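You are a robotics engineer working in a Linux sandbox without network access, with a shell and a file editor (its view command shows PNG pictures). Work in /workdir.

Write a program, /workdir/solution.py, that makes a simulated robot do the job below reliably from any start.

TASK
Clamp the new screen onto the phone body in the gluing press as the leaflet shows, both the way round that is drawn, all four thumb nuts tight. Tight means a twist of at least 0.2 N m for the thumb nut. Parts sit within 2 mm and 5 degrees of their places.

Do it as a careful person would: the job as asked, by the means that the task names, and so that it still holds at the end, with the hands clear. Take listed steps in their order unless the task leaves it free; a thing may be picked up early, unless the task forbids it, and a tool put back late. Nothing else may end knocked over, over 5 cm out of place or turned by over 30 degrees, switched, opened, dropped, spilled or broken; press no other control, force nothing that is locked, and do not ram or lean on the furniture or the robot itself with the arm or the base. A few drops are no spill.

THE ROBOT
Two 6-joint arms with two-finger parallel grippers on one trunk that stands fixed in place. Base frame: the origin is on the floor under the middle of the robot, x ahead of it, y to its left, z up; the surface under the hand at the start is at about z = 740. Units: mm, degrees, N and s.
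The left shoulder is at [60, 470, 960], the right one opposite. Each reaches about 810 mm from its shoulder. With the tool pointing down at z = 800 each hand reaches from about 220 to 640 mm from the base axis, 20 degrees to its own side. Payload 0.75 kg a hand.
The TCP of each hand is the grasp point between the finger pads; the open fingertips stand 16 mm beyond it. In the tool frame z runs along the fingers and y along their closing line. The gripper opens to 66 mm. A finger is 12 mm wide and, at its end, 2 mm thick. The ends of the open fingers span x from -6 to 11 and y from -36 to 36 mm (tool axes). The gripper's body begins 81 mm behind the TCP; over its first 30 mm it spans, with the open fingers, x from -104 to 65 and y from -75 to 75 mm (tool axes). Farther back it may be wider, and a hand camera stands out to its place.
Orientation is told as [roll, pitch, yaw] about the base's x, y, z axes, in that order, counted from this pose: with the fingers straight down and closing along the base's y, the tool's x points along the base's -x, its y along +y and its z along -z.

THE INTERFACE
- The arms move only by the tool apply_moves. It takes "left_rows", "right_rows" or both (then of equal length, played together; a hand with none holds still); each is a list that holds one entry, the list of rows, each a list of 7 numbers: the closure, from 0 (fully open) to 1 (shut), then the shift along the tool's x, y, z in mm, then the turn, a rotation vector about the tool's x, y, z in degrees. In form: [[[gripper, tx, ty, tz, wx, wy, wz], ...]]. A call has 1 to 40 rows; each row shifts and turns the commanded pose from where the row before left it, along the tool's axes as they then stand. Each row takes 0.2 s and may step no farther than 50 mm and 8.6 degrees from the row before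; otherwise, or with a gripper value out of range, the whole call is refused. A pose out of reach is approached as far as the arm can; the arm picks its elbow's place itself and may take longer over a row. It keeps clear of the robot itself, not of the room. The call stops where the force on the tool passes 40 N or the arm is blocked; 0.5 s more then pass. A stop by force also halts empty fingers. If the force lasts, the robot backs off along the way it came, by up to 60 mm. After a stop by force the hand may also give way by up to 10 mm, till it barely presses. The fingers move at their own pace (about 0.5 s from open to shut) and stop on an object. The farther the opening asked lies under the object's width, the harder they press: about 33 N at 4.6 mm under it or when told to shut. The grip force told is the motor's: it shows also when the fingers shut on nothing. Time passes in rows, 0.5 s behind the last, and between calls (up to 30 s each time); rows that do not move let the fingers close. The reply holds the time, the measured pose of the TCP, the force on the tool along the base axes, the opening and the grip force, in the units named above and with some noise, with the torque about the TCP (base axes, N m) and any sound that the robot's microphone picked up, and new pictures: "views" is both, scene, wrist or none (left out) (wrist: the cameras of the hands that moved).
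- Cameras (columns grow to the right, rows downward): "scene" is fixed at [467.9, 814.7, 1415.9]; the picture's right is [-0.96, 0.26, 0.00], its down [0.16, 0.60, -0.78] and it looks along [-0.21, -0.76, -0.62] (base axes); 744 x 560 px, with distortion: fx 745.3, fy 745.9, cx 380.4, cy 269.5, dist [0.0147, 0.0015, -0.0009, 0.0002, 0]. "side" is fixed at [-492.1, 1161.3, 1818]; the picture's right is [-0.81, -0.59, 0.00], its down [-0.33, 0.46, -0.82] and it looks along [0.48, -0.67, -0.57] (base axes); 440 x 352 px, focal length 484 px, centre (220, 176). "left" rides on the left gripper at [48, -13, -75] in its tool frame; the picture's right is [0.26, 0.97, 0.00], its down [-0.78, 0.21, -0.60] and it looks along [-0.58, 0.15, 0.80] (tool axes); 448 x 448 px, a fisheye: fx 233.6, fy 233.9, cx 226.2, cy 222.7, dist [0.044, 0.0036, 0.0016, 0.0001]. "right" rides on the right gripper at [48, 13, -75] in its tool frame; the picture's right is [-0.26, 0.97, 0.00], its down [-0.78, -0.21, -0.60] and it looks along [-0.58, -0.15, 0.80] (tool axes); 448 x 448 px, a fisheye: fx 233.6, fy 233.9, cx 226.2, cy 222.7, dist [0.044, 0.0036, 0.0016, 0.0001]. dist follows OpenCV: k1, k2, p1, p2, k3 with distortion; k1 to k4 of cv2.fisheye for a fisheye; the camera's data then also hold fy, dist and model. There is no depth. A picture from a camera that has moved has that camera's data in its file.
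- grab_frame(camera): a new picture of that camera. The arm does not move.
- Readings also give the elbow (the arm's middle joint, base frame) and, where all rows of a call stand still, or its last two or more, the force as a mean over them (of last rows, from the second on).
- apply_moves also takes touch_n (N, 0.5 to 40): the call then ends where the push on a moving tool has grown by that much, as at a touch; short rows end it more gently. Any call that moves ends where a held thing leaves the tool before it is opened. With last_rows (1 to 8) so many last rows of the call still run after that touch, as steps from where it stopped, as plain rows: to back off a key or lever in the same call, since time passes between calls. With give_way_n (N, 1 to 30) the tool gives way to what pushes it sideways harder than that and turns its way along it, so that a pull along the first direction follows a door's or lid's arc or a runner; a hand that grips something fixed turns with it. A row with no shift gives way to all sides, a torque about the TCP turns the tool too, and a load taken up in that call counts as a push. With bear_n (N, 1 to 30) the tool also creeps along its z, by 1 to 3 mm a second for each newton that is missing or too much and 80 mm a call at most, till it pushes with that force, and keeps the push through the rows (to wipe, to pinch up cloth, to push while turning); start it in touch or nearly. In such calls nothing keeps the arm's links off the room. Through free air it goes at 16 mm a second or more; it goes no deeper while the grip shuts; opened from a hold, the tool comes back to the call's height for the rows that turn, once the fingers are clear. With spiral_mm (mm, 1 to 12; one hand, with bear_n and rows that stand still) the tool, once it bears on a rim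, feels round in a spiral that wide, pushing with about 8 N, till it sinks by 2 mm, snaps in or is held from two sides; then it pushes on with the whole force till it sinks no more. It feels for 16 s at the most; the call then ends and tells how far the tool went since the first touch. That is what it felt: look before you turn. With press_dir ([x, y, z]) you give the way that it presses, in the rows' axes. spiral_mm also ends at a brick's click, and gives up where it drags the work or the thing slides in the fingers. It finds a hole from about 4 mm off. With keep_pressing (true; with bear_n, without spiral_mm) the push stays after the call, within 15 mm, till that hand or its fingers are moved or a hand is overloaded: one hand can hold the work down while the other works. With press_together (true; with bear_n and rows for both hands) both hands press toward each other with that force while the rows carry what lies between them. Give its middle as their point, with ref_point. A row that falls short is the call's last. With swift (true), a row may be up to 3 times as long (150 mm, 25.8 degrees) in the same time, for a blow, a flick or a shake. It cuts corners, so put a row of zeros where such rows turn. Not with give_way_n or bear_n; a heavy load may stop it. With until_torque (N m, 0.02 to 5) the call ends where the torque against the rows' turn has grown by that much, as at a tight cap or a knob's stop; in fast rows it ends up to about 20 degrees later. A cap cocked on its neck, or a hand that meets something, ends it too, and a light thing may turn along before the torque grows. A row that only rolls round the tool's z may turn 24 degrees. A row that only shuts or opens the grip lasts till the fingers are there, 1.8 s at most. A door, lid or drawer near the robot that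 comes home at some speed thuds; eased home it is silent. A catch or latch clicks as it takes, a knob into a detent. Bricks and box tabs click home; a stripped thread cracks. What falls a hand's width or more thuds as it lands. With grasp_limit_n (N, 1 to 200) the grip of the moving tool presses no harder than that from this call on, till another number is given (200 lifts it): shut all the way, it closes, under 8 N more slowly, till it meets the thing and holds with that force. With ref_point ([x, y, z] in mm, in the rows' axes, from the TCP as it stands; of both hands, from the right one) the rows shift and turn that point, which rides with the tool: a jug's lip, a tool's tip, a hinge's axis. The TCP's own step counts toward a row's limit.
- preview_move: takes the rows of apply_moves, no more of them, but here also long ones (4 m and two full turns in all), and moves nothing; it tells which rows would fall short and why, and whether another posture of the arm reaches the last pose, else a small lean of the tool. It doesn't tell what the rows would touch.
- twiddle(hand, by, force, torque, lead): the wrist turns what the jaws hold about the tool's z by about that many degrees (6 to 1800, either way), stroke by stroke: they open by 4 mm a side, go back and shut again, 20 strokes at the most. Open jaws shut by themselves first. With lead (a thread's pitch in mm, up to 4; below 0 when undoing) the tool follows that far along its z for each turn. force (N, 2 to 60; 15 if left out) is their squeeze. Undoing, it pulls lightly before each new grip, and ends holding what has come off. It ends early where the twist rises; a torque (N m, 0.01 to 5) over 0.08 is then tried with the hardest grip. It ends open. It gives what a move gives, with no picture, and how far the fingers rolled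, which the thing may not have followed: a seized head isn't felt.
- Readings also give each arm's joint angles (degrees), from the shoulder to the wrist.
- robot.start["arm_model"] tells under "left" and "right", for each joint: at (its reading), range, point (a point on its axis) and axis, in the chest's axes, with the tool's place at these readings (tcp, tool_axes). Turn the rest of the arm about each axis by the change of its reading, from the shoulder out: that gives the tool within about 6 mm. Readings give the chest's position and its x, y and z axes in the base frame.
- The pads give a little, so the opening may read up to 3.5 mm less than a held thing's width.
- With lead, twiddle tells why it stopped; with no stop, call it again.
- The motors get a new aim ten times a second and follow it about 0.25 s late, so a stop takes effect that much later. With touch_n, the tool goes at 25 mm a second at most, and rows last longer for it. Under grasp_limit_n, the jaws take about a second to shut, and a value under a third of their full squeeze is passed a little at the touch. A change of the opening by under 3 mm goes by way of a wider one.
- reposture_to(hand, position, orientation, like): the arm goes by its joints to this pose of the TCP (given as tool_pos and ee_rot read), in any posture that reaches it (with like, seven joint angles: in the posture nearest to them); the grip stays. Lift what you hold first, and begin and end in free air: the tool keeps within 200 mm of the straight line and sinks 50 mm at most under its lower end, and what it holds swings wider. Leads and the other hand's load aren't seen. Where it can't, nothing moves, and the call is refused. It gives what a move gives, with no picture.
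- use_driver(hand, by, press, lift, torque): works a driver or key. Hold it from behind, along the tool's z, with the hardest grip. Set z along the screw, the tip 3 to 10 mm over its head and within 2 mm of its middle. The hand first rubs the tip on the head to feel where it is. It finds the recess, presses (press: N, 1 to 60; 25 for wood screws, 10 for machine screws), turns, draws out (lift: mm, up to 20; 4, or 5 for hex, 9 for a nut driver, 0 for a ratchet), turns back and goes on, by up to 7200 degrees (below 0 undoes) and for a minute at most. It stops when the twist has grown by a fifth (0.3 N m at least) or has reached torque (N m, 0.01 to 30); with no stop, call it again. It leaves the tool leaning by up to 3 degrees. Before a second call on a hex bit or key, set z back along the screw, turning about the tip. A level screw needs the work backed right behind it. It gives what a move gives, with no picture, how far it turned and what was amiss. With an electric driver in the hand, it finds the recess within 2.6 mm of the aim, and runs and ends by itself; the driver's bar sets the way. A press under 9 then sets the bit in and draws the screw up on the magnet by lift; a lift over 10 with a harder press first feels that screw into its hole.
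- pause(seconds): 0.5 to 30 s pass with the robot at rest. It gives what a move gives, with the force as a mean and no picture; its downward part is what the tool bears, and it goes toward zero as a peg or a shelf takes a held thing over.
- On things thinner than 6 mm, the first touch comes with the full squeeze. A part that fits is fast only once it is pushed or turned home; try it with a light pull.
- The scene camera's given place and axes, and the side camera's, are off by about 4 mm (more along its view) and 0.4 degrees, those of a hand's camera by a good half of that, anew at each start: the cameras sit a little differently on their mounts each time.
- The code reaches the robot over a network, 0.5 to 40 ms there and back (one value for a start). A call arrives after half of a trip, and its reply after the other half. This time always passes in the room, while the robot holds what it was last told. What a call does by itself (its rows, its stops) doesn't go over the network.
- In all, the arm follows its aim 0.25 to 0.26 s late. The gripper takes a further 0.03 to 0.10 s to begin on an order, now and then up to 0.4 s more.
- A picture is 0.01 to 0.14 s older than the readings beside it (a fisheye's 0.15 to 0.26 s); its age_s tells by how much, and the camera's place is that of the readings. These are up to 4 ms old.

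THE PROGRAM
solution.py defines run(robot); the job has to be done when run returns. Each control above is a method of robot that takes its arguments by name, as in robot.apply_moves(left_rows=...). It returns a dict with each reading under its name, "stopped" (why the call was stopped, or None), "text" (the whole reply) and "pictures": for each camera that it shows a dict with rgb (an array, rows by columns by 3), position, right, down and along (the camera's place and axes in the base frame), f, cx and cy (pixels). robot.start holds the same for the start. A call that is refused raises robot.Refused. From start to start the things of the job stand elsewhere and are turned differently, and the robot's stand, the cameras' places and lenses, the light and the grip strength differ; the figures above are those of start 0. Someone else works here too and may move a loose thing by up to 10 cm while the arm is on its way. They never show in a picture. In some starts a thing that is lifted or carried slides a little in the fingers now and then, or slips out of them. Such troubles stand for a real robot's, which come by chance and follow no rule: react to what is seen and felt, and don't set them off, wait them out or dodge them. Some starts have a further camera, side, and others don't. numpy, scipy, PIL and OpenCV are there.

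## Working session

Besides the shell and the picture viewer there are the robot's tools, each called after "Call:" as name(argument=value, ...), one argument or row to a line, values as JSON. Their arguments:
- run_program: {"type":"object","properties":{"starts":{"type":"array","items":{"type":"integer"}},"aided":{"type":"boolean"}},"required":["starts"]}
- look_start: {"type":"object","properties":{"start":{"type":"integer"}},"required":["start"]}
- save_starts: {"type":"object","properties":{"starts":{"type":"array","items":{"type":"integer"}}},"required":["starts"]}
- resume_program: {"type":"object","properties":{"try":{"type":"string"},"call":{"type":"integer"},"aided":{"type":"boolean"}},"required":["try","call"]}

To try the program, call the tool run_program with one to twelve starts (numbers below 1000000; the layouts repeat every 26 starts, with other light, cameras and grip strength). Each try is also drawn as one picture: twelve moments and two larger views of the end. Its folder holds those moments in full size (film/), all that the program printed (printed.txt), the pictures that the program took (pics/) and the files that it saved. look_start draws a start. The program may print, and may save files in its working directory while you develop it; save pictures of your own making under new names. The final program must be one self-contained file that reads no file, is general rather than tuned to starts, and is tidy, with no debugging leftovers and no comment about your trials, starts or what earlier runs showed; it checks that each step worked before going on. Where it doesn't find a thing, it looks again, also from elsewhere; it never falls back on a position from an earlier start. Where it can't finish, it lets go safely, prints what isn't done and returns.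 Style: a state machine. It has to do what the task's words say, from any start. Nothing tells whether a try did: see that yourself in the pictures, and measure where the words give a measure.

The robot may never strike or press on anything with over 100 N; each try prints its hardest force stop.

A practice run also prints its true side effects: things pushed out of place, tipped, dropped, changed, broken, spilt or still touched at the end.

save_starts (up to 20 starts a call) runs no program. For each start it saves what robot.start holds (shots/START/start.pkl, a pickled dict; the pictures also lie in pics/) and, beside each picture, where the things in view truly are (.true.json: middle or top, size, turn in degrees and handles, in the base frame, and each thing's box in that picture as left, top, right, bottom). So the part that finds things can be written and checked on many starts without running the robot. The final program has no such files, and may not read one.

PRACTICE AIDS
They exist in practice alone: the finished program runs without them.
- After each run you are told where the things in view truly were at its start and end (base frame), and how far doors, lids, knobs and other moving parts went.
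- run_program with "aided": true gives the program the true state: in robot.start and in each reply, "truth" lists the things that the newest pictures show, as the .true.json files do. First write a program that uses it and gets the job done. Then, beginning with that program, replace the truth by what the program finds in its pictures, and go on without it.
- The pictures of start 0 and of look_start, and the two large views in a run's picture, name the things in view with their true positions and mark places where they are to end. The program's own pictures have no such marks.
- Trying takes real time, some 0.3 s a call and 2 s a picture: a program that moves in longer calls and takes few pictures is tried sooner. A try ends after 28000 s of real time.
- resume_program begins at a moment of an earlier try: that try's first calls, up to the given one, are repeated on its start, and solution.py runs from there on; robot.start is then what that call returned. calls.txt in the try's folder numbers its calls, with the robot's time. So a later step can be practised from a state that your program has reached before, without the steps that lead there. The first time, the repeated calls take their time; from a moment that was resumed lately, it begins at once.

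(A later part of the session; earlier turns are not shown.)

Call:
run_program(
  starts=[194,203,204,205,206,207,208,209,210,211,212],
)

```text
start 194: the program ran to its end; ended at 412 s after 230 calls; force stops 0; side effects: none; picture: runs/032_start194/film.png
truly, at the start (base frame, mm): press base middle [484.0, -29.0, 767.0], turned -89.0 degrees; corner block middle [300.0, -207.0, 753.0], turned 22.0 degrees; nylon washer middle [323.0, -284.0, 755.0], turned -80.0 degrees; corner block middle [427.0, -180.0, 753.0], turned -84.0 degrees; nylon washer middle [388.0, -272.0, 755.0], turned -80.0 degrees; corner block middle [601.0, -352.0, 748.0], turned 142.0 degrees; nylon washer middle [453.0, -261.0, 755.0], turned -80.0 degrees; corner block middle [317.0, -330.0, 753.0], turned 147.0 degrees; nylon washer middle [518.0, -250.0, 755.0], turned -80.0 degrees; silicone pad middle [358.0, 225.0, 755.0], turned 0.0 degrees; silicone pad middle [512.0, 225.0, 755.0], turned 0.0 degrees; phone body middle [512.0, 135.0, 757.0], turned -180.0 degrees; new screen middle [358.0, 135.0, 754.0], turned -180.0 degrees; pressure plate middle [343.0, -19.0, 756.0], turned -93.0 degrees; thumb nut middle [573.0, -189.0, 747.0], turned -173.0 degrees; thumb nut middle [473.0, -328.0, 750.0], turned 26.0 degrees
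truly, at the end (base frame, mm): press base middle [484.0, -29.0, 767.0], turned -89.0 degrees; corner block middle [510.0, 35.0, 762.0], turned 1.0 degrees; nylon washer middle [323.0, -284.0, 755.0], turned -80.0 degrees; corner block middle [514.0, -90.0, 762.0], turned -89.0 degrees; nylon washer middle [388.0, -272.0, 755.0], turned -80.0 degrees; corner block middle [457.0, -92.0, 762.0], turned -179.0 degrees; nylon washer middle [453.0, -261.0, 755.0], turned -80.0 degrees; corner block middle [453.0, 33.0, 762.0], turned 91.0 degrees; nylon washer middle [518.0, -250.0, 755.0], turned -80.0 degrees; silicone pad middle [483.0, -30.0, 756.0], turned 92.0 degrees; silicone pad middle [512.0, 225.0, 755.0], turned 0.0 degrees; phone body middle [512.0, 135.0, 757.0], turned 180.0 degrees; new screen middle [358.0, 135.0, 754.0], turned 180.0 degrees; pressure plate middle [344.0, -23.0, 756.0], turned -94.0 degrees; thumb nut middle [573.0, -189.0, 747.0], turned -173.0 degrees; thumb nut middle [473.0, -328.0, 750.0], turned 26.0 degrees
Recovering: the silicone pad is not in the fingers
Recovering: the left arm was stopped: stopped in row 1 (left hand): the held thing left the tool; the commanded pose is now the measured one
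Not done: 1 x phone body
Not done: 1 x screen
Not done: 1 x silicone pad
Not done: 1 x pressure plate
Not done: 4 x washer
Not done: 4 x thumb nut

start 203: the program ran to its end; ended at 1463 s after 963 calls; force stops 0; side effects: none; picture: runs/032_start203/film.png
truly, at the start (base frame, mm): press base middle [434.0, 59.0, 767.0], turned -93.0 degrees; corner block middle [280.0, -99.0, 753.0], turned -90.0 degrees; nylon washer middle [281.0, -162.0, 755.0], turned -90.0 degrees; corner block middle [410.0, -228.0, 753.0], turned 15.0 degrees; nylon washer middle [347.0, -162.0, 755.0], turned -90.0 degrees; corner block middle [414.0, -101.0, 753.0], turned 90.0 degrees; nylon washer middle [413.0, -162.0, 755.0], turned -90.0 degrees; corner block middle [583.0, -249.0, 748.0], turned -91.0 degrees; nylon washer middle [479.0, -162.0, 755.0], turned -90.0 degrees; silicone pad middle [306.0, 335.0, 755.0], turned -2.0 degrees; silicone pad middle [460.0, 329.0, 755.0], turned -2.0 degrees; phone body middle [457.0, 239.0, 757.0], turned 178.0 degrees; new screen middle [303.0, 245.0, 754.0], turned 178.0 degrees; pressure plate middle [277.0, 74.0, 756.0], turned -92.0 degrees; thumb nut middle [468.0, -231.0, 750.0], turned -124.0 degrees; thumb nut middle [270.0, -213.0, 752.0], turned 167.0 degrees
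truly, at the end (base frame, mm): press base middle [431.0, 59.0, 767.0], turned -93.0 degrees; corner block middle [405.0, 123.0, 762.0], turned 87.0 degrees; nylon washer middle [393.0, -32.0, 785.0], turned -103.0 degrees; corner block middle [399.0, -2.0, 762.0], turned 177.0 degrees; nylon washer middle [469.0, 149.0, 785.0], turned -58.0 degrees; corner block middle [456.0, -5.0, 762.0], turned -93.0 degrees; nylon washer middle [401.0, 152.0, 785.0], turned -91.0 degrees; corner block middle [462.0, 120.0, 762.0], turned -3.0 degrees; nylon washer middle [460.0, -34.0, 785.0], turned -74.0 degrees; silicone pad middle [431.0, 60.0, 772.0], turned 87.0 degrees; silicone pad middle [430.0, 60.0, 756.0], turned -93.0 degrees; phone body middle [431.0, 58.0, 763.0], turned -93.0 degrees; new screen middle [430.0, 60.0, 768.0], turned -93.0 degrees; pressure plate middle [431.0, 58.0, 791.0], turned -92.0 degrees; thumb nut middle [460.0, -34.0, 794.0], turned 116.0 degrees; thumb nut middle [392.0, -31.0, 794.0], turned -24.0 degrees
Thumb nuts tightened to 0.33, 0.36, 0.27, 0.28 N m

start 204: the program ran to its end; ended at 1608 s after 1133 calls; force stops 0; side effects: none; picture: runs/032_start204/film.png
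truly, at the start (base frame, mm): press base middle [453.0, 64.0, 767.0], turned -76.0 degrees; corner block middle [280.0, -258.0, 748.0], turned -74.0 degrees; nylon washer middle [281.0, -162.0, 755.0], turned -90.0 degrees; corner block middle [638.0, -206.0, 748.0], turned -16.0 degrees; nylon washer middle [347.0, -162.0, 755.0], turned -90.0 degrees; corner block middle [441.0, -96.0, 753.0], turned 64.0 degrees; nylon washer middle [413.0, -162.0, 755.0], turned -90.0 degrees; corner block middle [565.0, -205.0, 748.0], turned 125.0 degrees; nylon washer middle [479.0, -162.0, 755.0], turned -90.0 degrees; silicone pad middle [284.0, 324.0, 755.0], turned 3.0 degrees; silicone pad middle [438.0, 332.0, 755.0], turned 3.0 degrees; phone body middle [443.0, 242.0, 757.0], turned -177.0 degrees; new screen middle [289.0, 234.0, 754.0], turned -177.0 degrees; pressure plate middle [296.0, 51.0, 756.0], turned -88.0 degrees; thumb nut middle [262.0, -109.0, 752.0], turned 39.0 degrees; thumb nut middle [454.0, -248.0, 747.0], turned 20.0 degrees
truly, at the end (base frame, mm): press base middle [448.0, 62.0, 767.0], turned -77.0 degrees; corner block middle [434.0, -5.0, 762.0], turned -167.0 degrees; nylon washer middle [435.0, -35.0, 785.0], turned -29.0 degrees; corner block middle [406.0, 117.0, 762.0], turned 103.0 degrees; nylon washer middle [460.0, 159.0, 785.0], turned -55.0 degrees; corner block middle [490.0, 8.0, 762.0], turned -77.0 degrees; nylon washer middle [394.0, 145.0, 785.0], turned -24.0 degrees; corner block middle [462.0, 130.0, 762.0], turned 13.0 degrees; nylon washer middle [501.0, -20.0, 785.0], turned -74.0 degrees; silicone pad middle [449.0, 62.0, 772.0], turned -77.0 degrees; silicone pad middle [447.0, 62.0, 756.0], turned -77.0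 degrees; phone body middle [449.0, 62.0, 763.0], turned -77.0 degrees; new screen middle [447.0, 63.0, 768.0], turned -77.0 degrees; pressure plate middle [448.0, 61.0, 791.0], turned -77.0 degrees; thumb nut middle [461.0, 160.0, 794.0], turned -101.0 degrees; thumb nut middle [394.0, 145.0, 794.0], turned -125.0 degrees
Thumb nuts tightened to 0.36, 0.37, 0.36, 0.31 N m

start 205: the program ran to its end; ended at 1396 s after 939 calls; force stops 0; side effects: none; picture: runs/032_start205/film.png
truly, at the start (base frame, mm): press base middle [493.0, 121.0, 767.0], turned -98.0 degrees; corner block middle [304.0, -60.0, 753.0], turned -7.0 degrees; nylon washer middle [331.0, -112.0, 755.0], turned -90.0 degrees; corner block middle [375.0, -57.0, 753.0], turned -95.0 degrees; nylon washer middle [397.0, -112.0, 755.0], turned -90.0 degrees; corner block middle [564.0, -63.0, 753.0], turned 140.0 degrees; nylon washer middle [463.0, -112.0, 755.0], turned -90.0 degrees; corner block middle [360.0, -206.0, 748.0], turned -125.0 degrees; nylon washer middle [529.0, -112.0, 755.0], turned -90.0 degrees; silicone pad middle [358.0, 375.0, 755.0], turned 0.0 degrees; silicone pad middle [512.0, 375.0, 755.0], turned 0.0 degrees; phone body middle [512.0, 285.0, 757.0], turned -180.0 degrees; new screen middle [358.0, 285.0, 754.0], turned -180.0 degrees; pressure plate middle [339.0, 113.0, 756.0], turned -89.0 degrees; thumb nut middle [454.0, -205.0, 747.0], turned -8.0 degrees; thumb nut middle [587.0, -123.0, 747.0], turned -82.0 degrees
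truly, at the end (base frame, mm): press base middle [488.0, 122.0, 767.0], turned -98.0 degrees; corner block middle [525.0, 180.0, 762.0], turned -8.0 degrees; nylon washer middle [467.0, 217.0, 785.0], turned -61.0 degrees; corner block middle [508.0, 56.0, 762.0], turned -98.0 degrees; nylon washer middle [534.0, 209.0, 785.0], turned -33.0 degrees; corner block middle [451.0, 64.0, 762.0], turned 173.0 degrees; nylon washer middle [442.0, 35.0, 785.0], turned -61.0 degrees; corner block middle [468.0, 187.0, 762.0], turned 82.0 degrees; nylon washer middle [509.0, 26.0, 785.0], turned -72.0 degrees; silicone pad middle [489.0, 122.0, 772.0], turned -98.0 degrees; silicone pad middle [489.0, 121.0, 756.0], turned -98.0 degrees; phone body middle [487.0, 122.0, 763.0], turned -98.0 degrees; new screen middle [487.0, 123.0, 768.0], turned -98.0 degrees; pressure plate middle [488.0, 121.0, 791.0], turned -98.0 degrees; thumb nut middle [534.0, 208.0, 794.0], turned -101.0 degrees; thumb nut middle [442.0, 35.0, 794.0], turned -1.0 degrees
Thumb nuts tightened to 0.38, 0.38, 0.32, 0.33 N m

start 206: the program ran to its end; ended at 1350 s after 913 calls; force stops 0; side effects: none; picture: runs/032_start206/film.png
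truly, at the start (base frame, mm): press base middle [431.0, 118.0, 767.0], turned -90.0 degrees; corner block middle [269.0, -52.0, 753.0], turned 66.0 degrees; nylon washer middle [285.0, -119.0, 755.0], turned -90.0 degrees; corner block middle [272.0, -167.0, 753.0], turned 89.0 degrees; nylon washer middle [351.0, -119.0, 755.0], turned -90.0 degrees; corner block middle [346.0, -72.0, 753.0], turned 85.0 degrees; nylon washer middle [417.0, -120.0, 755.0], turned -90.0 degrees; corner block middle [459.0, -80.0, 753.0], turned -168.0 degrees; nylon washer middle [483.0, -120.0, 755.0], turned -90.0 degrees; silicone pad middle [305.0, 369.0, 755.0], turned 4.0 degrees; silicone pad middle [458.0, 379.0, 755.0], turned 4.0 degrees; phone body middle [465.0, 290.0, 757.0], turned -176.0 degrees; new screen middle [311.0, 279.0, 754.0], turned -176.0 degrees; pressure plate middle [270.0, 92.0, 756.0], turned -88.0 degrees; thumb nut middle [333.0, -188.0, 750.0], turned 153.0 degrees; thumb nut middle [659.0, -161.0, 747.0], turned 78.0 degrees
truly, at the end (base frame, mm): press base middle [425.0, 119.0, 767.0], turned -90.0 degrees; corner block middle [454.0, 182.0, 762.0], turned 0.0 degrees; nylon washer middle [391.0, 211.0, 785.0], turned -72.0 degrees; corner block middle [453.0, 57.0, 762.0], turned -90.0 degrees; nylon washer middle [459.0, 211.0, 785.0], turned -98.0 degrees; corner block middle [397.0, 182.0, 762.0], turned 90.0 degrees; nylon washer middle [391.0, 27.0, 785.0], turned -54.0 degrees; corner block middle [397.0, 57.0, 762.0], turned -179.0 degrees; nylon washer middle [460.0, 28.0, 785.0], turned -66.0 degrees; silicone pad middle [425.0, 120.0, 772.0], turned -90.0 degrees; silicone pad middle [425.0, 119.0, 756.0], turned -90.0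 degrees; phone body middle [424.0, 120.0, 763.0], turned -90.0 degrees; new screen middle [425.0, 120.0, 768.0], turned -90.0 degrees; pressure plate middle [424.0, 118.0, 791.0], turned -90.0 degrees; thumb nut middle [391.0, 27.0, 794.0], turned 24.0 degrees; thumb nut middle [459.0, 211.0, 794.0], turned 7.0 degrees
Thumb nuts tightened to 0.38, 0.36, 0.38, 0.35 N m

start 207: the program ran to its end; ended at 1570 s after 1041 calls; force stops 0; side effects: none; picture: runs/032_start207/film.png
truly, at the start (base frame, mm): press base middle [478.0, 25.0, 767.0], turned -87.0 degrees; corner block middle [324.0, -299.0, 748.0], turned -109.0 degrees; nylon washer middle [324.0, -209.0, 755.0], turned -87.0 degrees; corner block middle [370.0, -137.0, 753.0], turned -25.0 degrees; nylon washer middle [390.0, -205.0, 755.0], turned -87.0 degrees; corner block middle [454.0, -142.0, 753.0], turned 93.0 degrees; nylon washer middle [456.0, -202.0, 755.0], turned -87.0 degrees; corner block middle [552.0, -137.0, 753.0], turned 116.0 degrees; nylon washer middle [521.0, -199.0, 755.0], turned -87.0 degrees; silicone pad middle [358.0, 275.0, 755.0], turned 0.0 degrees; silicone pad middle [512.0, 275.0, 755.0], turned 0.0 degrees; phone body middle [512.0, 185.0, 757.0], turned -180.0 degrees; new screen middle [358.0, 185.0, 754.0], turned -180.0 degrees; pressure plate middle [339.0, 25.0, 756.0], turned -83.0 degrees; thumb nut middle [514.0, -273.0, 747.0], turned 34.0 degrees; thumb nut middle [390.0, -307.0, 747.0], turned 92.0 degrees
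truly, at the end (base frame, mm): press base middle [469.0, 26.0, 767.0], turned -88.0 degrees; corner block middle [495.0, 89.0, 762.0], turned 2.0 degrees; nylon washer middle [431.0, 116.0, 785.0], turned -22.0 degrees; corner block middle [500.0, -36.0, 762.0], turned -88.0 degrees; nylon washer middle [499.0, 119.0, 785.0], turned -38.0 degrees; corner block middle [443.0, -38.0, 762.0], turned -178.0 degrees; nylon washer middle [438.0, -67.0, 785.0], turned -67.0 degrees; corner block middle [438.0, 87.0, 762.0], turned 92.0 degrees; nylon washer middle [506.0, -65.0, 785.0], turned -70.0 degrees; silicone pad middle [470.0, 26.0, 772.0], turned 92.0 degrees; silicone pad middle [468.0, 25.0, 756.0], turned -87.0 degrees; phone body middle [468.0, 24.0, 763.0], turned -88.0 degrees; new screen middle [468.0, 26.0, 768.0], turned -88.0 degrees; pressure plate middle [468.0, 25.0, 791.0], turned -88.0 degrees; thumb nut middle [438.0, -68.0, 794.0], turned -144.0 degrees; thumb nut middle [432.0, 116.0, 794.0], turned -36.0 degrees
Recovering: the thumb nut is not in the fingers
Recovering: the left arm was stopped: stopped in row 1 (left hand): the held thing left the tool; the commanded pose is now the measured one
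Thumb nuts tightened to 0.37, 0.40, 0.35, 0.36 N m

start 208: the program ran to its end; ended at 1485 s after 1019 calls; force stops 0; side effects: none; picture: runs/032_start208/film.png
truly, at the start (base frame, mm): press base middle [470.0, 66.0, 767.0], turned -87.0 degrees; corner block middle [552.0, -234.0, 748.0], turned -60.0 degrees; nylon washer middle [281.0, -162.0, 755.0], turned -90.0 degrees; corner block middle [430.0, -111.0, 753.0], turned -127.0 degrees; nylon washer middle [347.0, -162.0, 755.0], turned -90.0 degrees; corner block middle [273.0, -104.0, 753.0], turned -167.0 degrees; nylon washer middle [413.0, -162.0, 755.0], turned -90.0 degrees; corner block middle [370.0, -69.0, 752.0], turned 93.0 degrees; nylon washer middle [479.0, -162.0, 755.0], turned -90.0 degrees; silicone pad middle [287.0, 328.0, 755.0], turned 3.0 degrees; silicone pad middle [441.0, 335.0, 755.0], turned 3.0 degrees; phone body middle [445.0, 245.0, 757.0], turned -177.0 degrees; new screen middle [291.0, 238.0, 754.0], turned -177.0 degrees; pressure plate middle [288.0, 75.0, 756.0], turned -78.0 degrees; thumb nut middle [471.0, -260.0, 747.0], turned -70.0 degrees; thumb nut middle [432.0, -209.0, 752.0], turned 49.0 degrees
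truly, at the end (base frame, mm): press base middle [466.0, 66.0, 767.0], turned -88.0 degrees; corner block middle [497.0, 5.0, 762.0], turned -88.0 degrees; nylon washer middle [436.0, -28.0, 785.0], turned -109.0 degrees; corner block middle [440.0, 3.0, 762.0], turned -177.0 degrees; nylon washer middle [497.0, 159.0, 785.0], turned -65.0 degrees; corner block middle [492.0, 129.0, 762.0], turned 2.0 degrees; nylon washer middle [429.0, 156.0, 785.0], turned -20.0 degrees; corner block middle [435.0, 127.0, 762.0], turned 92.0 degrees; nylon washer middle [503.0, -24.0, 785.0], turned -82.0 degrees; silicone pad middle [467.0, 66.0, 772.0], turned -88.0 degrees; silicone pad middle [465.0, 66.0, 756.0], turned -88.0 degrees; phone body middle [466.0, 66.0, 763.0], turned -88.0 degrees; new screen middle [465.0, 66.0, 768.0], turned -88.0 degrees; pressure plate middle [466.0, 65.0, 791.0], turned -87.0 degrees; thumb nut middle [435.0, -27.0, 794.0], turned 45.0 degrees; thumb nut middle [496.0, 159.0, 794.0], turned -87.0 degrees
Thumb nuts tightened to 0.34, 0.29, 0.39, 0.42 N m

start 209: the program ran to its end; ended at 1429 s after 984 calls; force stops 0; side effects: none; picture: runs/032_start209/film.png
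truly, at the start (base frame, mm): press base middle [492.0, 5.0, 767.0], turned -92.0 degrees; corner block middle [473.0, -303.0, 748.0], turned -109.0 degrees; nylon washer middle [331.0, -212.0, 755.0], turned -90.0 degrees; corner block middle [546.0, -289.0, 748.0], turned -149.0 degrees; nylon washer middle [397.0, -212.0, 755.0], turned -90.0 degrees; corner block middle [394.0, -253.0, 753.0], turned -108.0 degrees; nylon washer middle [463.0, -212.0, 755.0], turned -90.0 degrees; corner block middle [640.0, -278.0, 748.0], turned 129.0 degrees; nylon washer middle [529.0, -212.0, 755.0], turned -90.0 degrees; silicone pad middle [357.0, 284.0, 755.0], turned 0.0 degrees; silicone pad middle [511.0, 284.0, 755.0], turned 0.0 degrees; phone body middle [511.0, 194.0, 757.0], turned 180.0 degrees; new screen middle [357.0, 194.0, 754.0], turned 180.0 degrees; pressure plate middle [330.0, 0.0, 756.0], turned -85.0 degrees; thumb nut middle [306.0, -304.0, 747.0], turned -117.0 degrees; thumb nut middle [318.0, -256.0, 752.0], turned -178.0 degrees
truly, at the end (base frame, mm): press base middle [483.0, 4.0, 767.0], turned -94.0 degrees; corner block middle [516.0, 64.0, 762.0], turned -4.0 degrees; nylon washer middle [523.0, 93.0, 785.0], turned -28.0 degrees; corner block middle [451.0, -56.0, 762.0], turned 178.0 degrees; nylon washer middle [443.0, -86.0, 785.0], turned -70.0 degrees; corner block middle [508.0, -60.0, 762.0], turned -94.0 degrees; nylon washer middle [512.0, -90.0, 785.0], turned -72.0 degrees; corner block middle [459.0, 68.0, 762.0], turned 86.0 degrees; nylon washer middle [455.0, 98.0, 785.0], turned -27.0 degrees; silicone pad middle [484.0, 4.0, 756.0], turned 86.0 degrees; silicone pad middle [484.0, 5.0, 772.0], turned 87.0 degrees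; phone body middle [484.0, 4.0, 763.0], turned -94.0 degrees; new screen middle [483.0, 4.0, 768.0], turned -94.0 degrees; pressure plate middle [483.0, 4.0, 791.0], turned -94.0 degrees; thumb nut middle [456.0, 98.0, 794.0], turned 65.0 degrees; thumb nut middle [523.0, 94.0, 794.0], turned -57.0 degrees
Recovering: the thumb nut is not in the fingers
Recovering: the right arm was stopped: stopped in row 1 (right hand): the held thing left the tool; the commanded pose is now the measured one
Thumb nuts tightened to 0.29, 0.37, 0.35, 0.39 N m

start 210: the program ran to its end; ended at 1506 s after 1044 calls; force stops 0; side effects: none; picture: runs/032_start210/film.png
truly, at the start (base frame, mm): press base middle [490.0, 118.0, 767.0], turned -97.0 degrees; corner block middle [292.0, -166.0, 753.0], turned -11.0 degrees; nylon washer middle [331.0, -112.0, 755.0], turned -90.0 degrees; corner block middle [421.0, -52.0, 753.0], turned 173.0 degrees; nylon washer middle [397.0, -112.0, 755.0], turned -90.0 degrees; corner block middle [362.0, -32.0, 753.0], turned -9.0 degrees; nylon washer middle [463.0, -112.0, 755.0], turned -90.0 degrees; corner block middle [557.0, -31.0, 753.0], turned -16.0 degrees; nylon washer middle [529.0, -112.0, 755.0], turned -90.0 degrees; silicone pad middle [337.0, 379.0, 755.0], turned 1.0 degrees; silicone pad middle [491.0, 381.0, 755.0], turned 1.0 degrees; phone body middle [492.0, 291.0, 757.0], turned -179.0 degrees; new screen middle [338.0, 289.0, 754.0], turned -179.0 degrees; pressure plate middle [333.0, 123.0, 756.0], turned -87.0 degrees; thumb nut middle [446.0, -154.0, 752.0], turned 13.0 degrees; thumb nut middle [498.0, -206.0, 747.0], turned -95.0 degrees
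truly, at the end (base frame, mm): press base middle [479.0, 117.0, 767.0], turned -96.0 degrees; corner block middle [457.0, 182.0, 762.0], turned 84.0 degrees; nylon washer middle [434.0, 30.0, 785.0], turned -115.0 degrees; corner block middle [443.0, 59.0, 762.0], turned 174.0 degrees; nylon washer middle [455.0, 212.0, 785.0], turned -60.0 degrees; corner block middle [500.0, 52.0, 762.0], turned -97.0 degrees; corner block middle [514.0, 176.0, 762.0], turned -7.0 degrees; silicone pad middle [479.0, 117.0, 772.0], turned -96.0 degrees; silicone pad middle [478.0, 118.0, 756.0], turned -96.0 degrees; phone body middle [478.0, 118.0, 763.0], turned -96.0 degrees; new screen middle [478.0, 118.0, 768.0], turned -96.0 degrees; pressure plate middle [478.0, 117.0, 791.0], turned -96.0 degrees; thumb nut middle [455.0, 213.0, 794.0], turned -124.0 degrees; thumb nut middle [435.0, 30.0, 794.0], turned -29.0 degrees; thumb nut middle [523.0, 205.0, 794.0], turned 78.0 degrees; thumb nut middle [502.0, 22.0, 794.0], turned 47.0 degrees
Recovering: the thumb nut is not in the fingers
Recovering: the right arm was stopped: stopped in row 1 (right hand): the held thing left the tool; the commanded pose is now the measured one
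Thumb nuts tightened to 0.36, 0.39, 0.33, 0.38 N m

start 211: the program ran to its end; ended at 1424 s after 934 calls; force stops 0; side effects: none; picture: runs/032_start211/film.png
truly, at the start (base frame, mm): press base middle [465.0, 22.0, 767.0], turned -87.0 degrees; corner block middle [286.0, -277.0, 753.0], turned 137.0 degrees; nylon washer middle [281.0, -212.0, 755.0], turned -90.0 degrees; corner block middle [441.0, -303.0, 748.0], turned -27.0 degrees; nylon washer middle [347.0, -212.0, 755.0], turned -90.0 degrees; corner block middle [359.0, -300.0, 748.0], turned 57.0 degrees; nylon washer middle [413.0, -212.0, 755.0], turned -90.0 degrees; corner block middle [426.0, -128.0, 753.0], turned -29.0 degrees; nylon washer middle [479.0, -212.0, 755.0], turned -90.0 degrees; silicone pad middle [308.0, 275.0, 755.0], turned 0.0 degrees; silicone pad middle [462.0, 275.0, 755.0], turned 0.0 degrees; phone body middle [462.0, 185.0, 757.0], turned -180.0 degrees; new screen middle [308.0, 185.0, 754.0], turned -180.0 degrees; pressure plate middle [267.0, 12.0, 756.0], turned -88.0 degrees; thumb nut middle [617.0, -313.0, 747.0], turned -114.0 degrees; thumb nut middle [552.0, -288.0, 747.0], turned 148.0 degrees
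truly, at the end (base frame, mm): press base middle [456.0, 23.0, 767.0], turned -89.0 degrees; corner block middle [426.0, 85.0, 762.0], turned 91.0 degrees; nylon washer middle [420.0, 114.0, 785.0], turned -113.0 degrees; corner block middle [483.0, 86.0, 762.0], turned 1.0 degrees; nylon washer middle [488.0, 116.0, 785.0], turned -24.0 degrees; corner block middle [429.0, -39.0, 762.0], turned -179.0 degrees; nylon washer middle [423.0, -70.0, 785.0], turned -61.0 degrees; corner block middle [485.0, -38.0, 762.0], turned -89.0 degrees; silicone pad middle [457.0, 24.0, 772.0], turned 91.0 degrees; silicone pad middle [456.0, 23.0, 756.0], turned -88.0 degrees; phone body middle [455.0, 24.0, 763.0], turned -89.0 degrees; new screen middle [455.0, 24.0, 768.0], turned -89.0 degrees; pressure plate middle [455.0, 22.0, 791.0], turned -89.0 degrees; thumb nut middle [420.0, 115.0, 794.0], turned 7.0 degrees; thumb nut middle [492.0, -68.0, 794.0], turned -84.0 degrees; thumb nut middle [424.0, -69.0, 794.0], turned -127.0 degrees
Thumb nuts tightened to 0.45, 0.38, 0.41, 0.41 N m

start 212: the program ran to its end; ended at 1583 s after 1019 calls; force stops 0; side effects: none; picture: runs/032_start212/film.png
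truly, at the start (base frame, mm): press base middle [500.0, 18.0, 767.0], turned -72.0 degrees; corner block middle [309.0, -254.0, 753.0], turned 26.0 degrees; nylon washer middle [331.0, -212.0, 755.0], turned -90.0 degrees; corner block middle [451.0, -153.0, 753.0], turned 160.0 degrees; nylon washer middle [397.0, -212.0, 755.0], turned -90.0 degrees; corner block middle [618.0, -307.0, 748.0], turned -62.0 degrees; nylon washer middle [463.0, -212.0, 755.0], turned -90.0 degrees; corner block middle [631.0, -247.0, 748.0], turned 178.0 degrees; nylon washer middle [529.0, -212.0, 755.0], turned -90.0 degrees; silicone pad middle [358.0, 275.0, 755.0], turned 0.0 degrees; silicone pad middle [512.0, 275.0, 755.0], turned 0.0 degrees; phone body middle [512.0, 185.0, 757.0], turned -180.0 degrees; new screen middle [358.0, 185.0, 754.0], turned -180.0 degrees; pressure plate middle [334.0, 31.0, 756.0], turned -92.0 degrees; thumb nut middle [379.0, -257.0, 752.0], turned 90.0 degrees; thumb nut middle [474.0, -291.0, 747.0], turned -58.0 degrees
truly, at the end (base frame, mm): press base middle [493.0, 19.0, 767.0], turned -73.0 degrees; corner block middle [502.0, 86.0, 762.0], turned 17.0 degrees; nylon washer middle [433.0, 97.0, 785.0], turned -83.0 degrees; corner block middle [484.0, -49.0, 762.0], turned -163.0 degrees; nylon washer middle [551.0, -59.0, 785.0], turned -129.0 degrees; corner block middle [538.0, -32.0, 762.0], turned -75.0 degrees; nylon washer middle [487.0, -79.0, 785.0], turned -79.0 degrees; corner block middle [447.0, 70.0, 762.0], turned 107.0 degrees; nylon washer middle [498.0, 117.0, 785.0], turned -28.0 degrees; silicone pad middle [492.0, 19.0, 756.0], turned 107.0 degrees; silicone pad middle [493.0, 19.0, 772.0], turned -73.0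 degrees; phone body middle [493.0, 19.0, 763.0], turned -73.0 degrees; new screen middle [492.0, 19.0, 768.0], turned -73.0 degrees; pressure plate middle [492.0, 18.0, 791.0], turned -73.0 degrees; thumb nut middle [487.0, -79.0, 794.0], turned -135.0 degrees; thumb nut middle [498.0, 117.0, 794.0], turned -164.0 degrees
Thumb nuts tightened to 0.36, 0.37, 0.41, 0.43 N m
```

```bash
cd /workdir; cp -r src /tmp/src_v14; cp solution.py /tmp/final_v14.py; cmp solution.py runs/032_start203/solution.py && echo same; python - <<'E'
import cv2,glob,json,numpy as np
fs=[f for f in sorted(glob.glob('runs/032_start194/pics/*_*t.png')) if 165<=int(f.split('/')[-1][:3])]
fs=sorted(glob.glob('runs/032_start194/pics/00[4-8]_left.png'))+fs
print(len(fs));fs=fs[:48]
T=[]
for f in fs:
    im=cv2.resize(cv2.imread(f),(200,200),interpolation=cv2.INTER_AREA);cv2.putText(im,f.split('/')[-1][:5],(2,14),0,.5,(0,255,255),1);T.append(im)
T+=[T[0]*0]*(-len(T)%8)
cv2.imwrite('v/m194b.png',np.vstack([np.hstack(T[i:i+8]) for i in range(0,len(T),8)]))
T=[]
for s in range(203,213):
    f=sorted(glob.glob('runs/032_start%d/film/*.png'%s))[-1];im=cv2.resize(cv2.imread(f),(440,331),interpolation=cv2.INTER_AREA);cv2.putText(im,str(s),(2,18),0,.7,(0,255,255),2);T.append(im)
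T+=[T[0]*0]*2
cv2.imwrite('v/ends032.png',np.vstack([np.hstack(T[i:i+4]) for i in range(0,12,4)]))
E
```

```text
same
38
```

View /workdir/v/m194b.png

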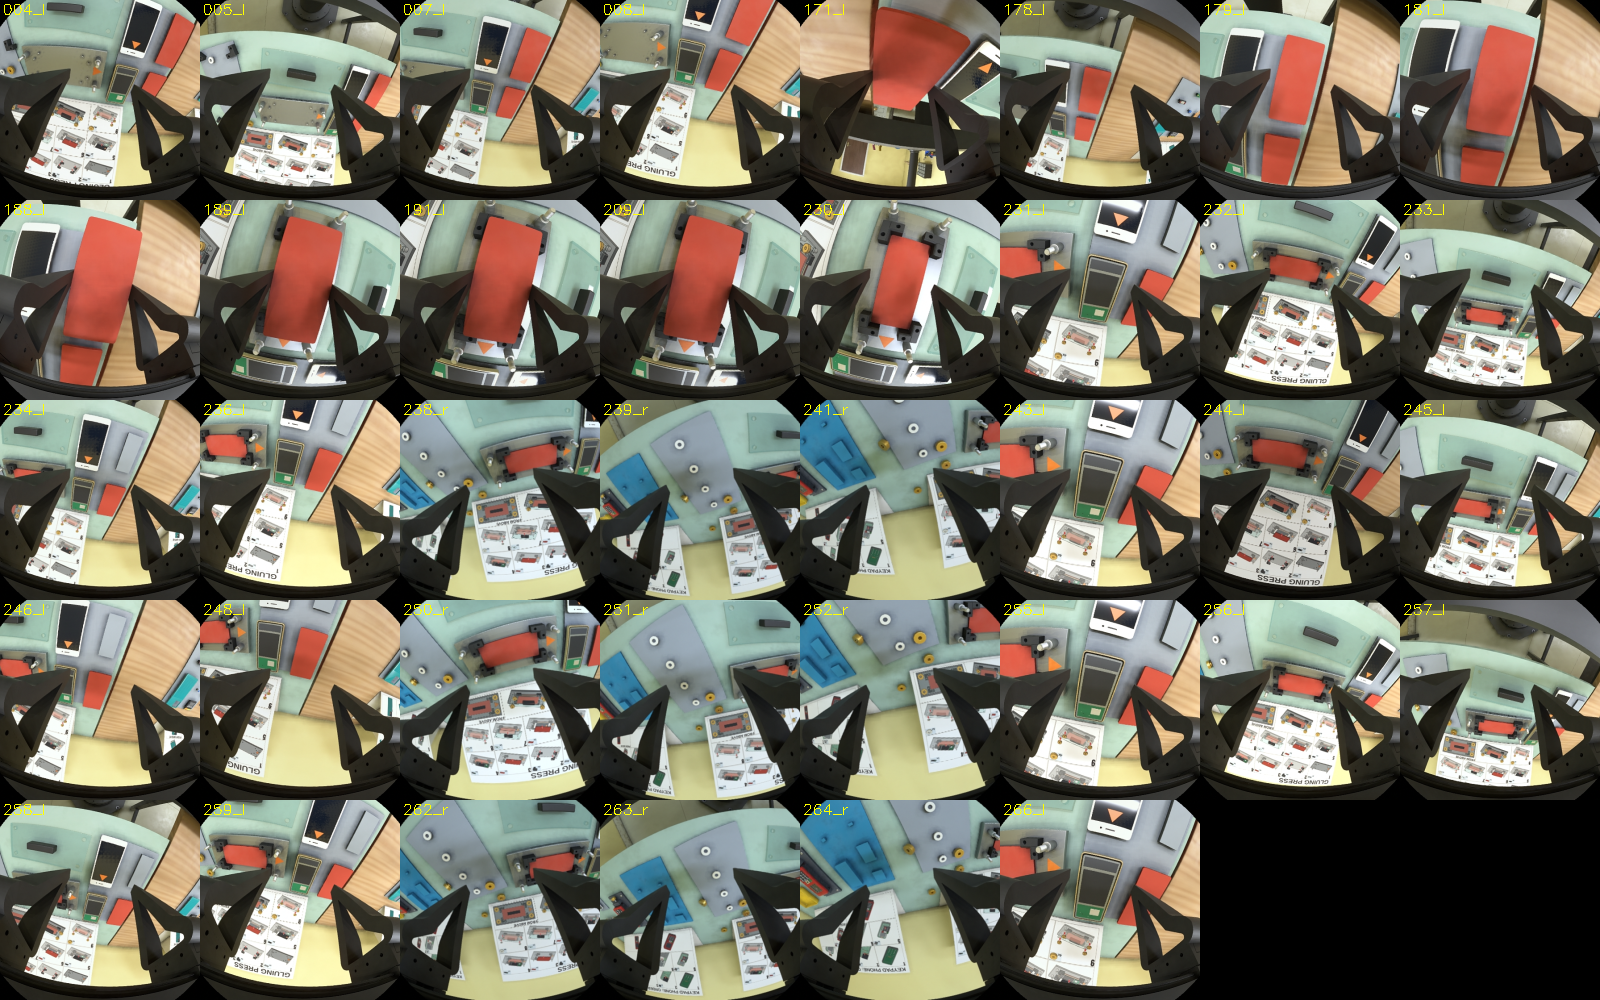

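View /workdir/v/ends032.png

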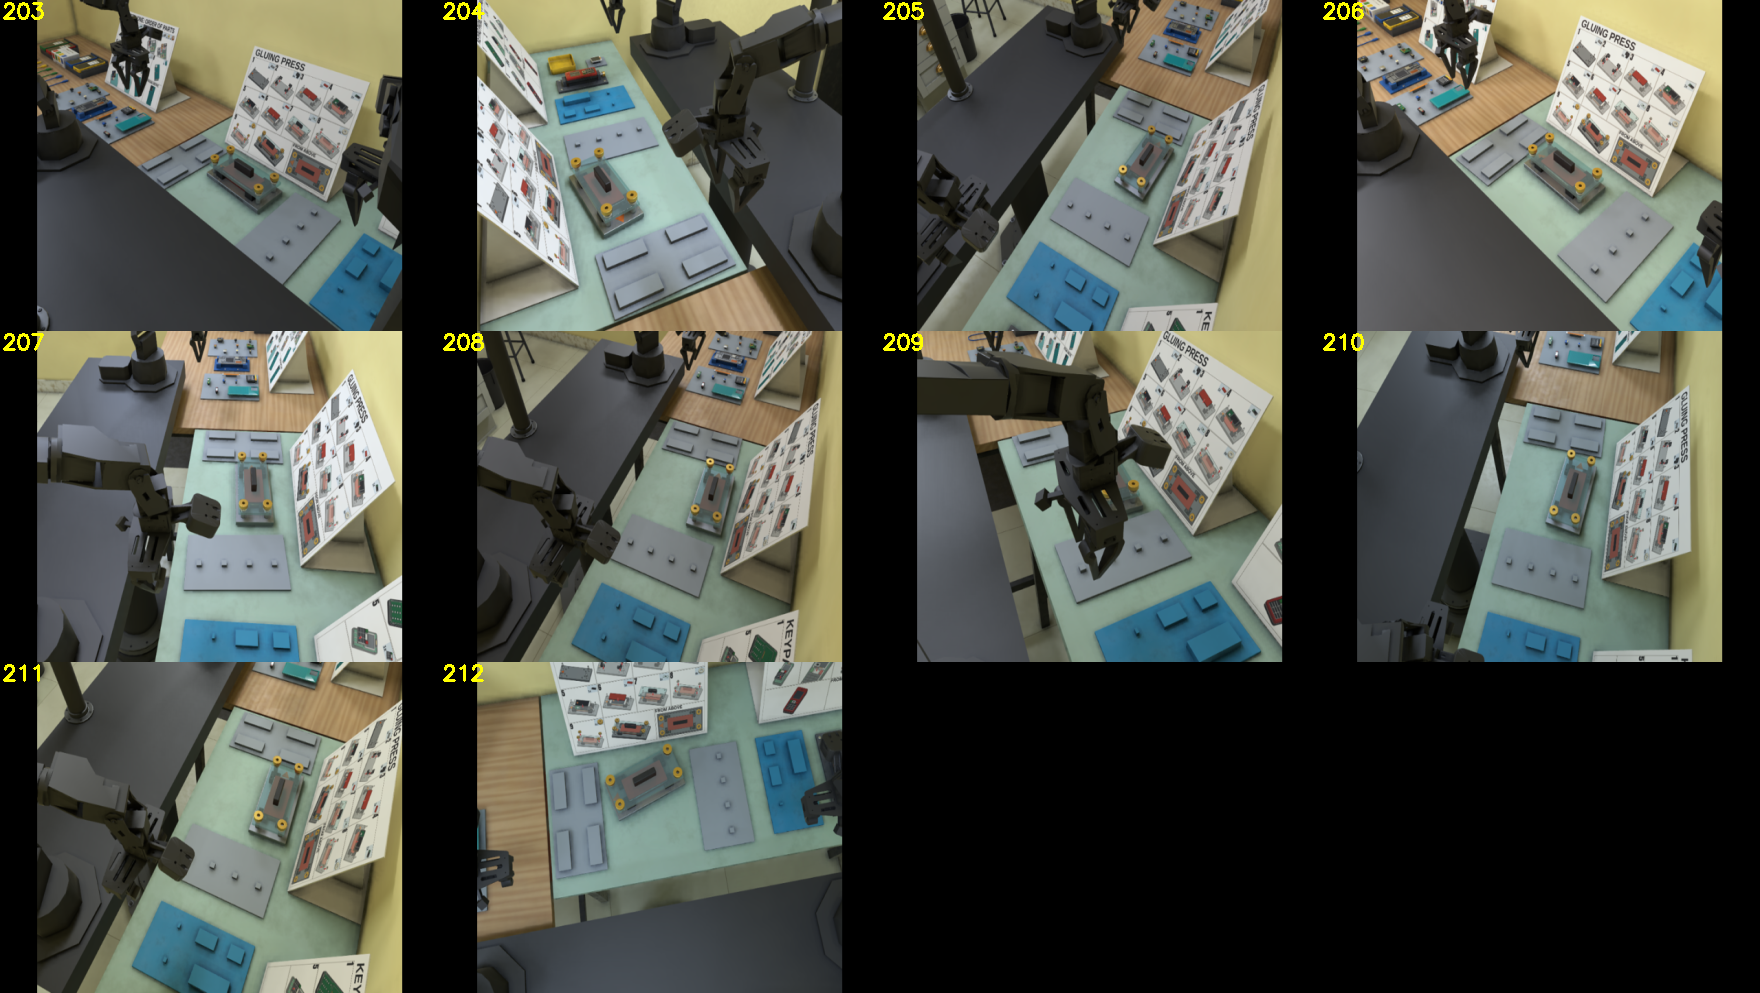

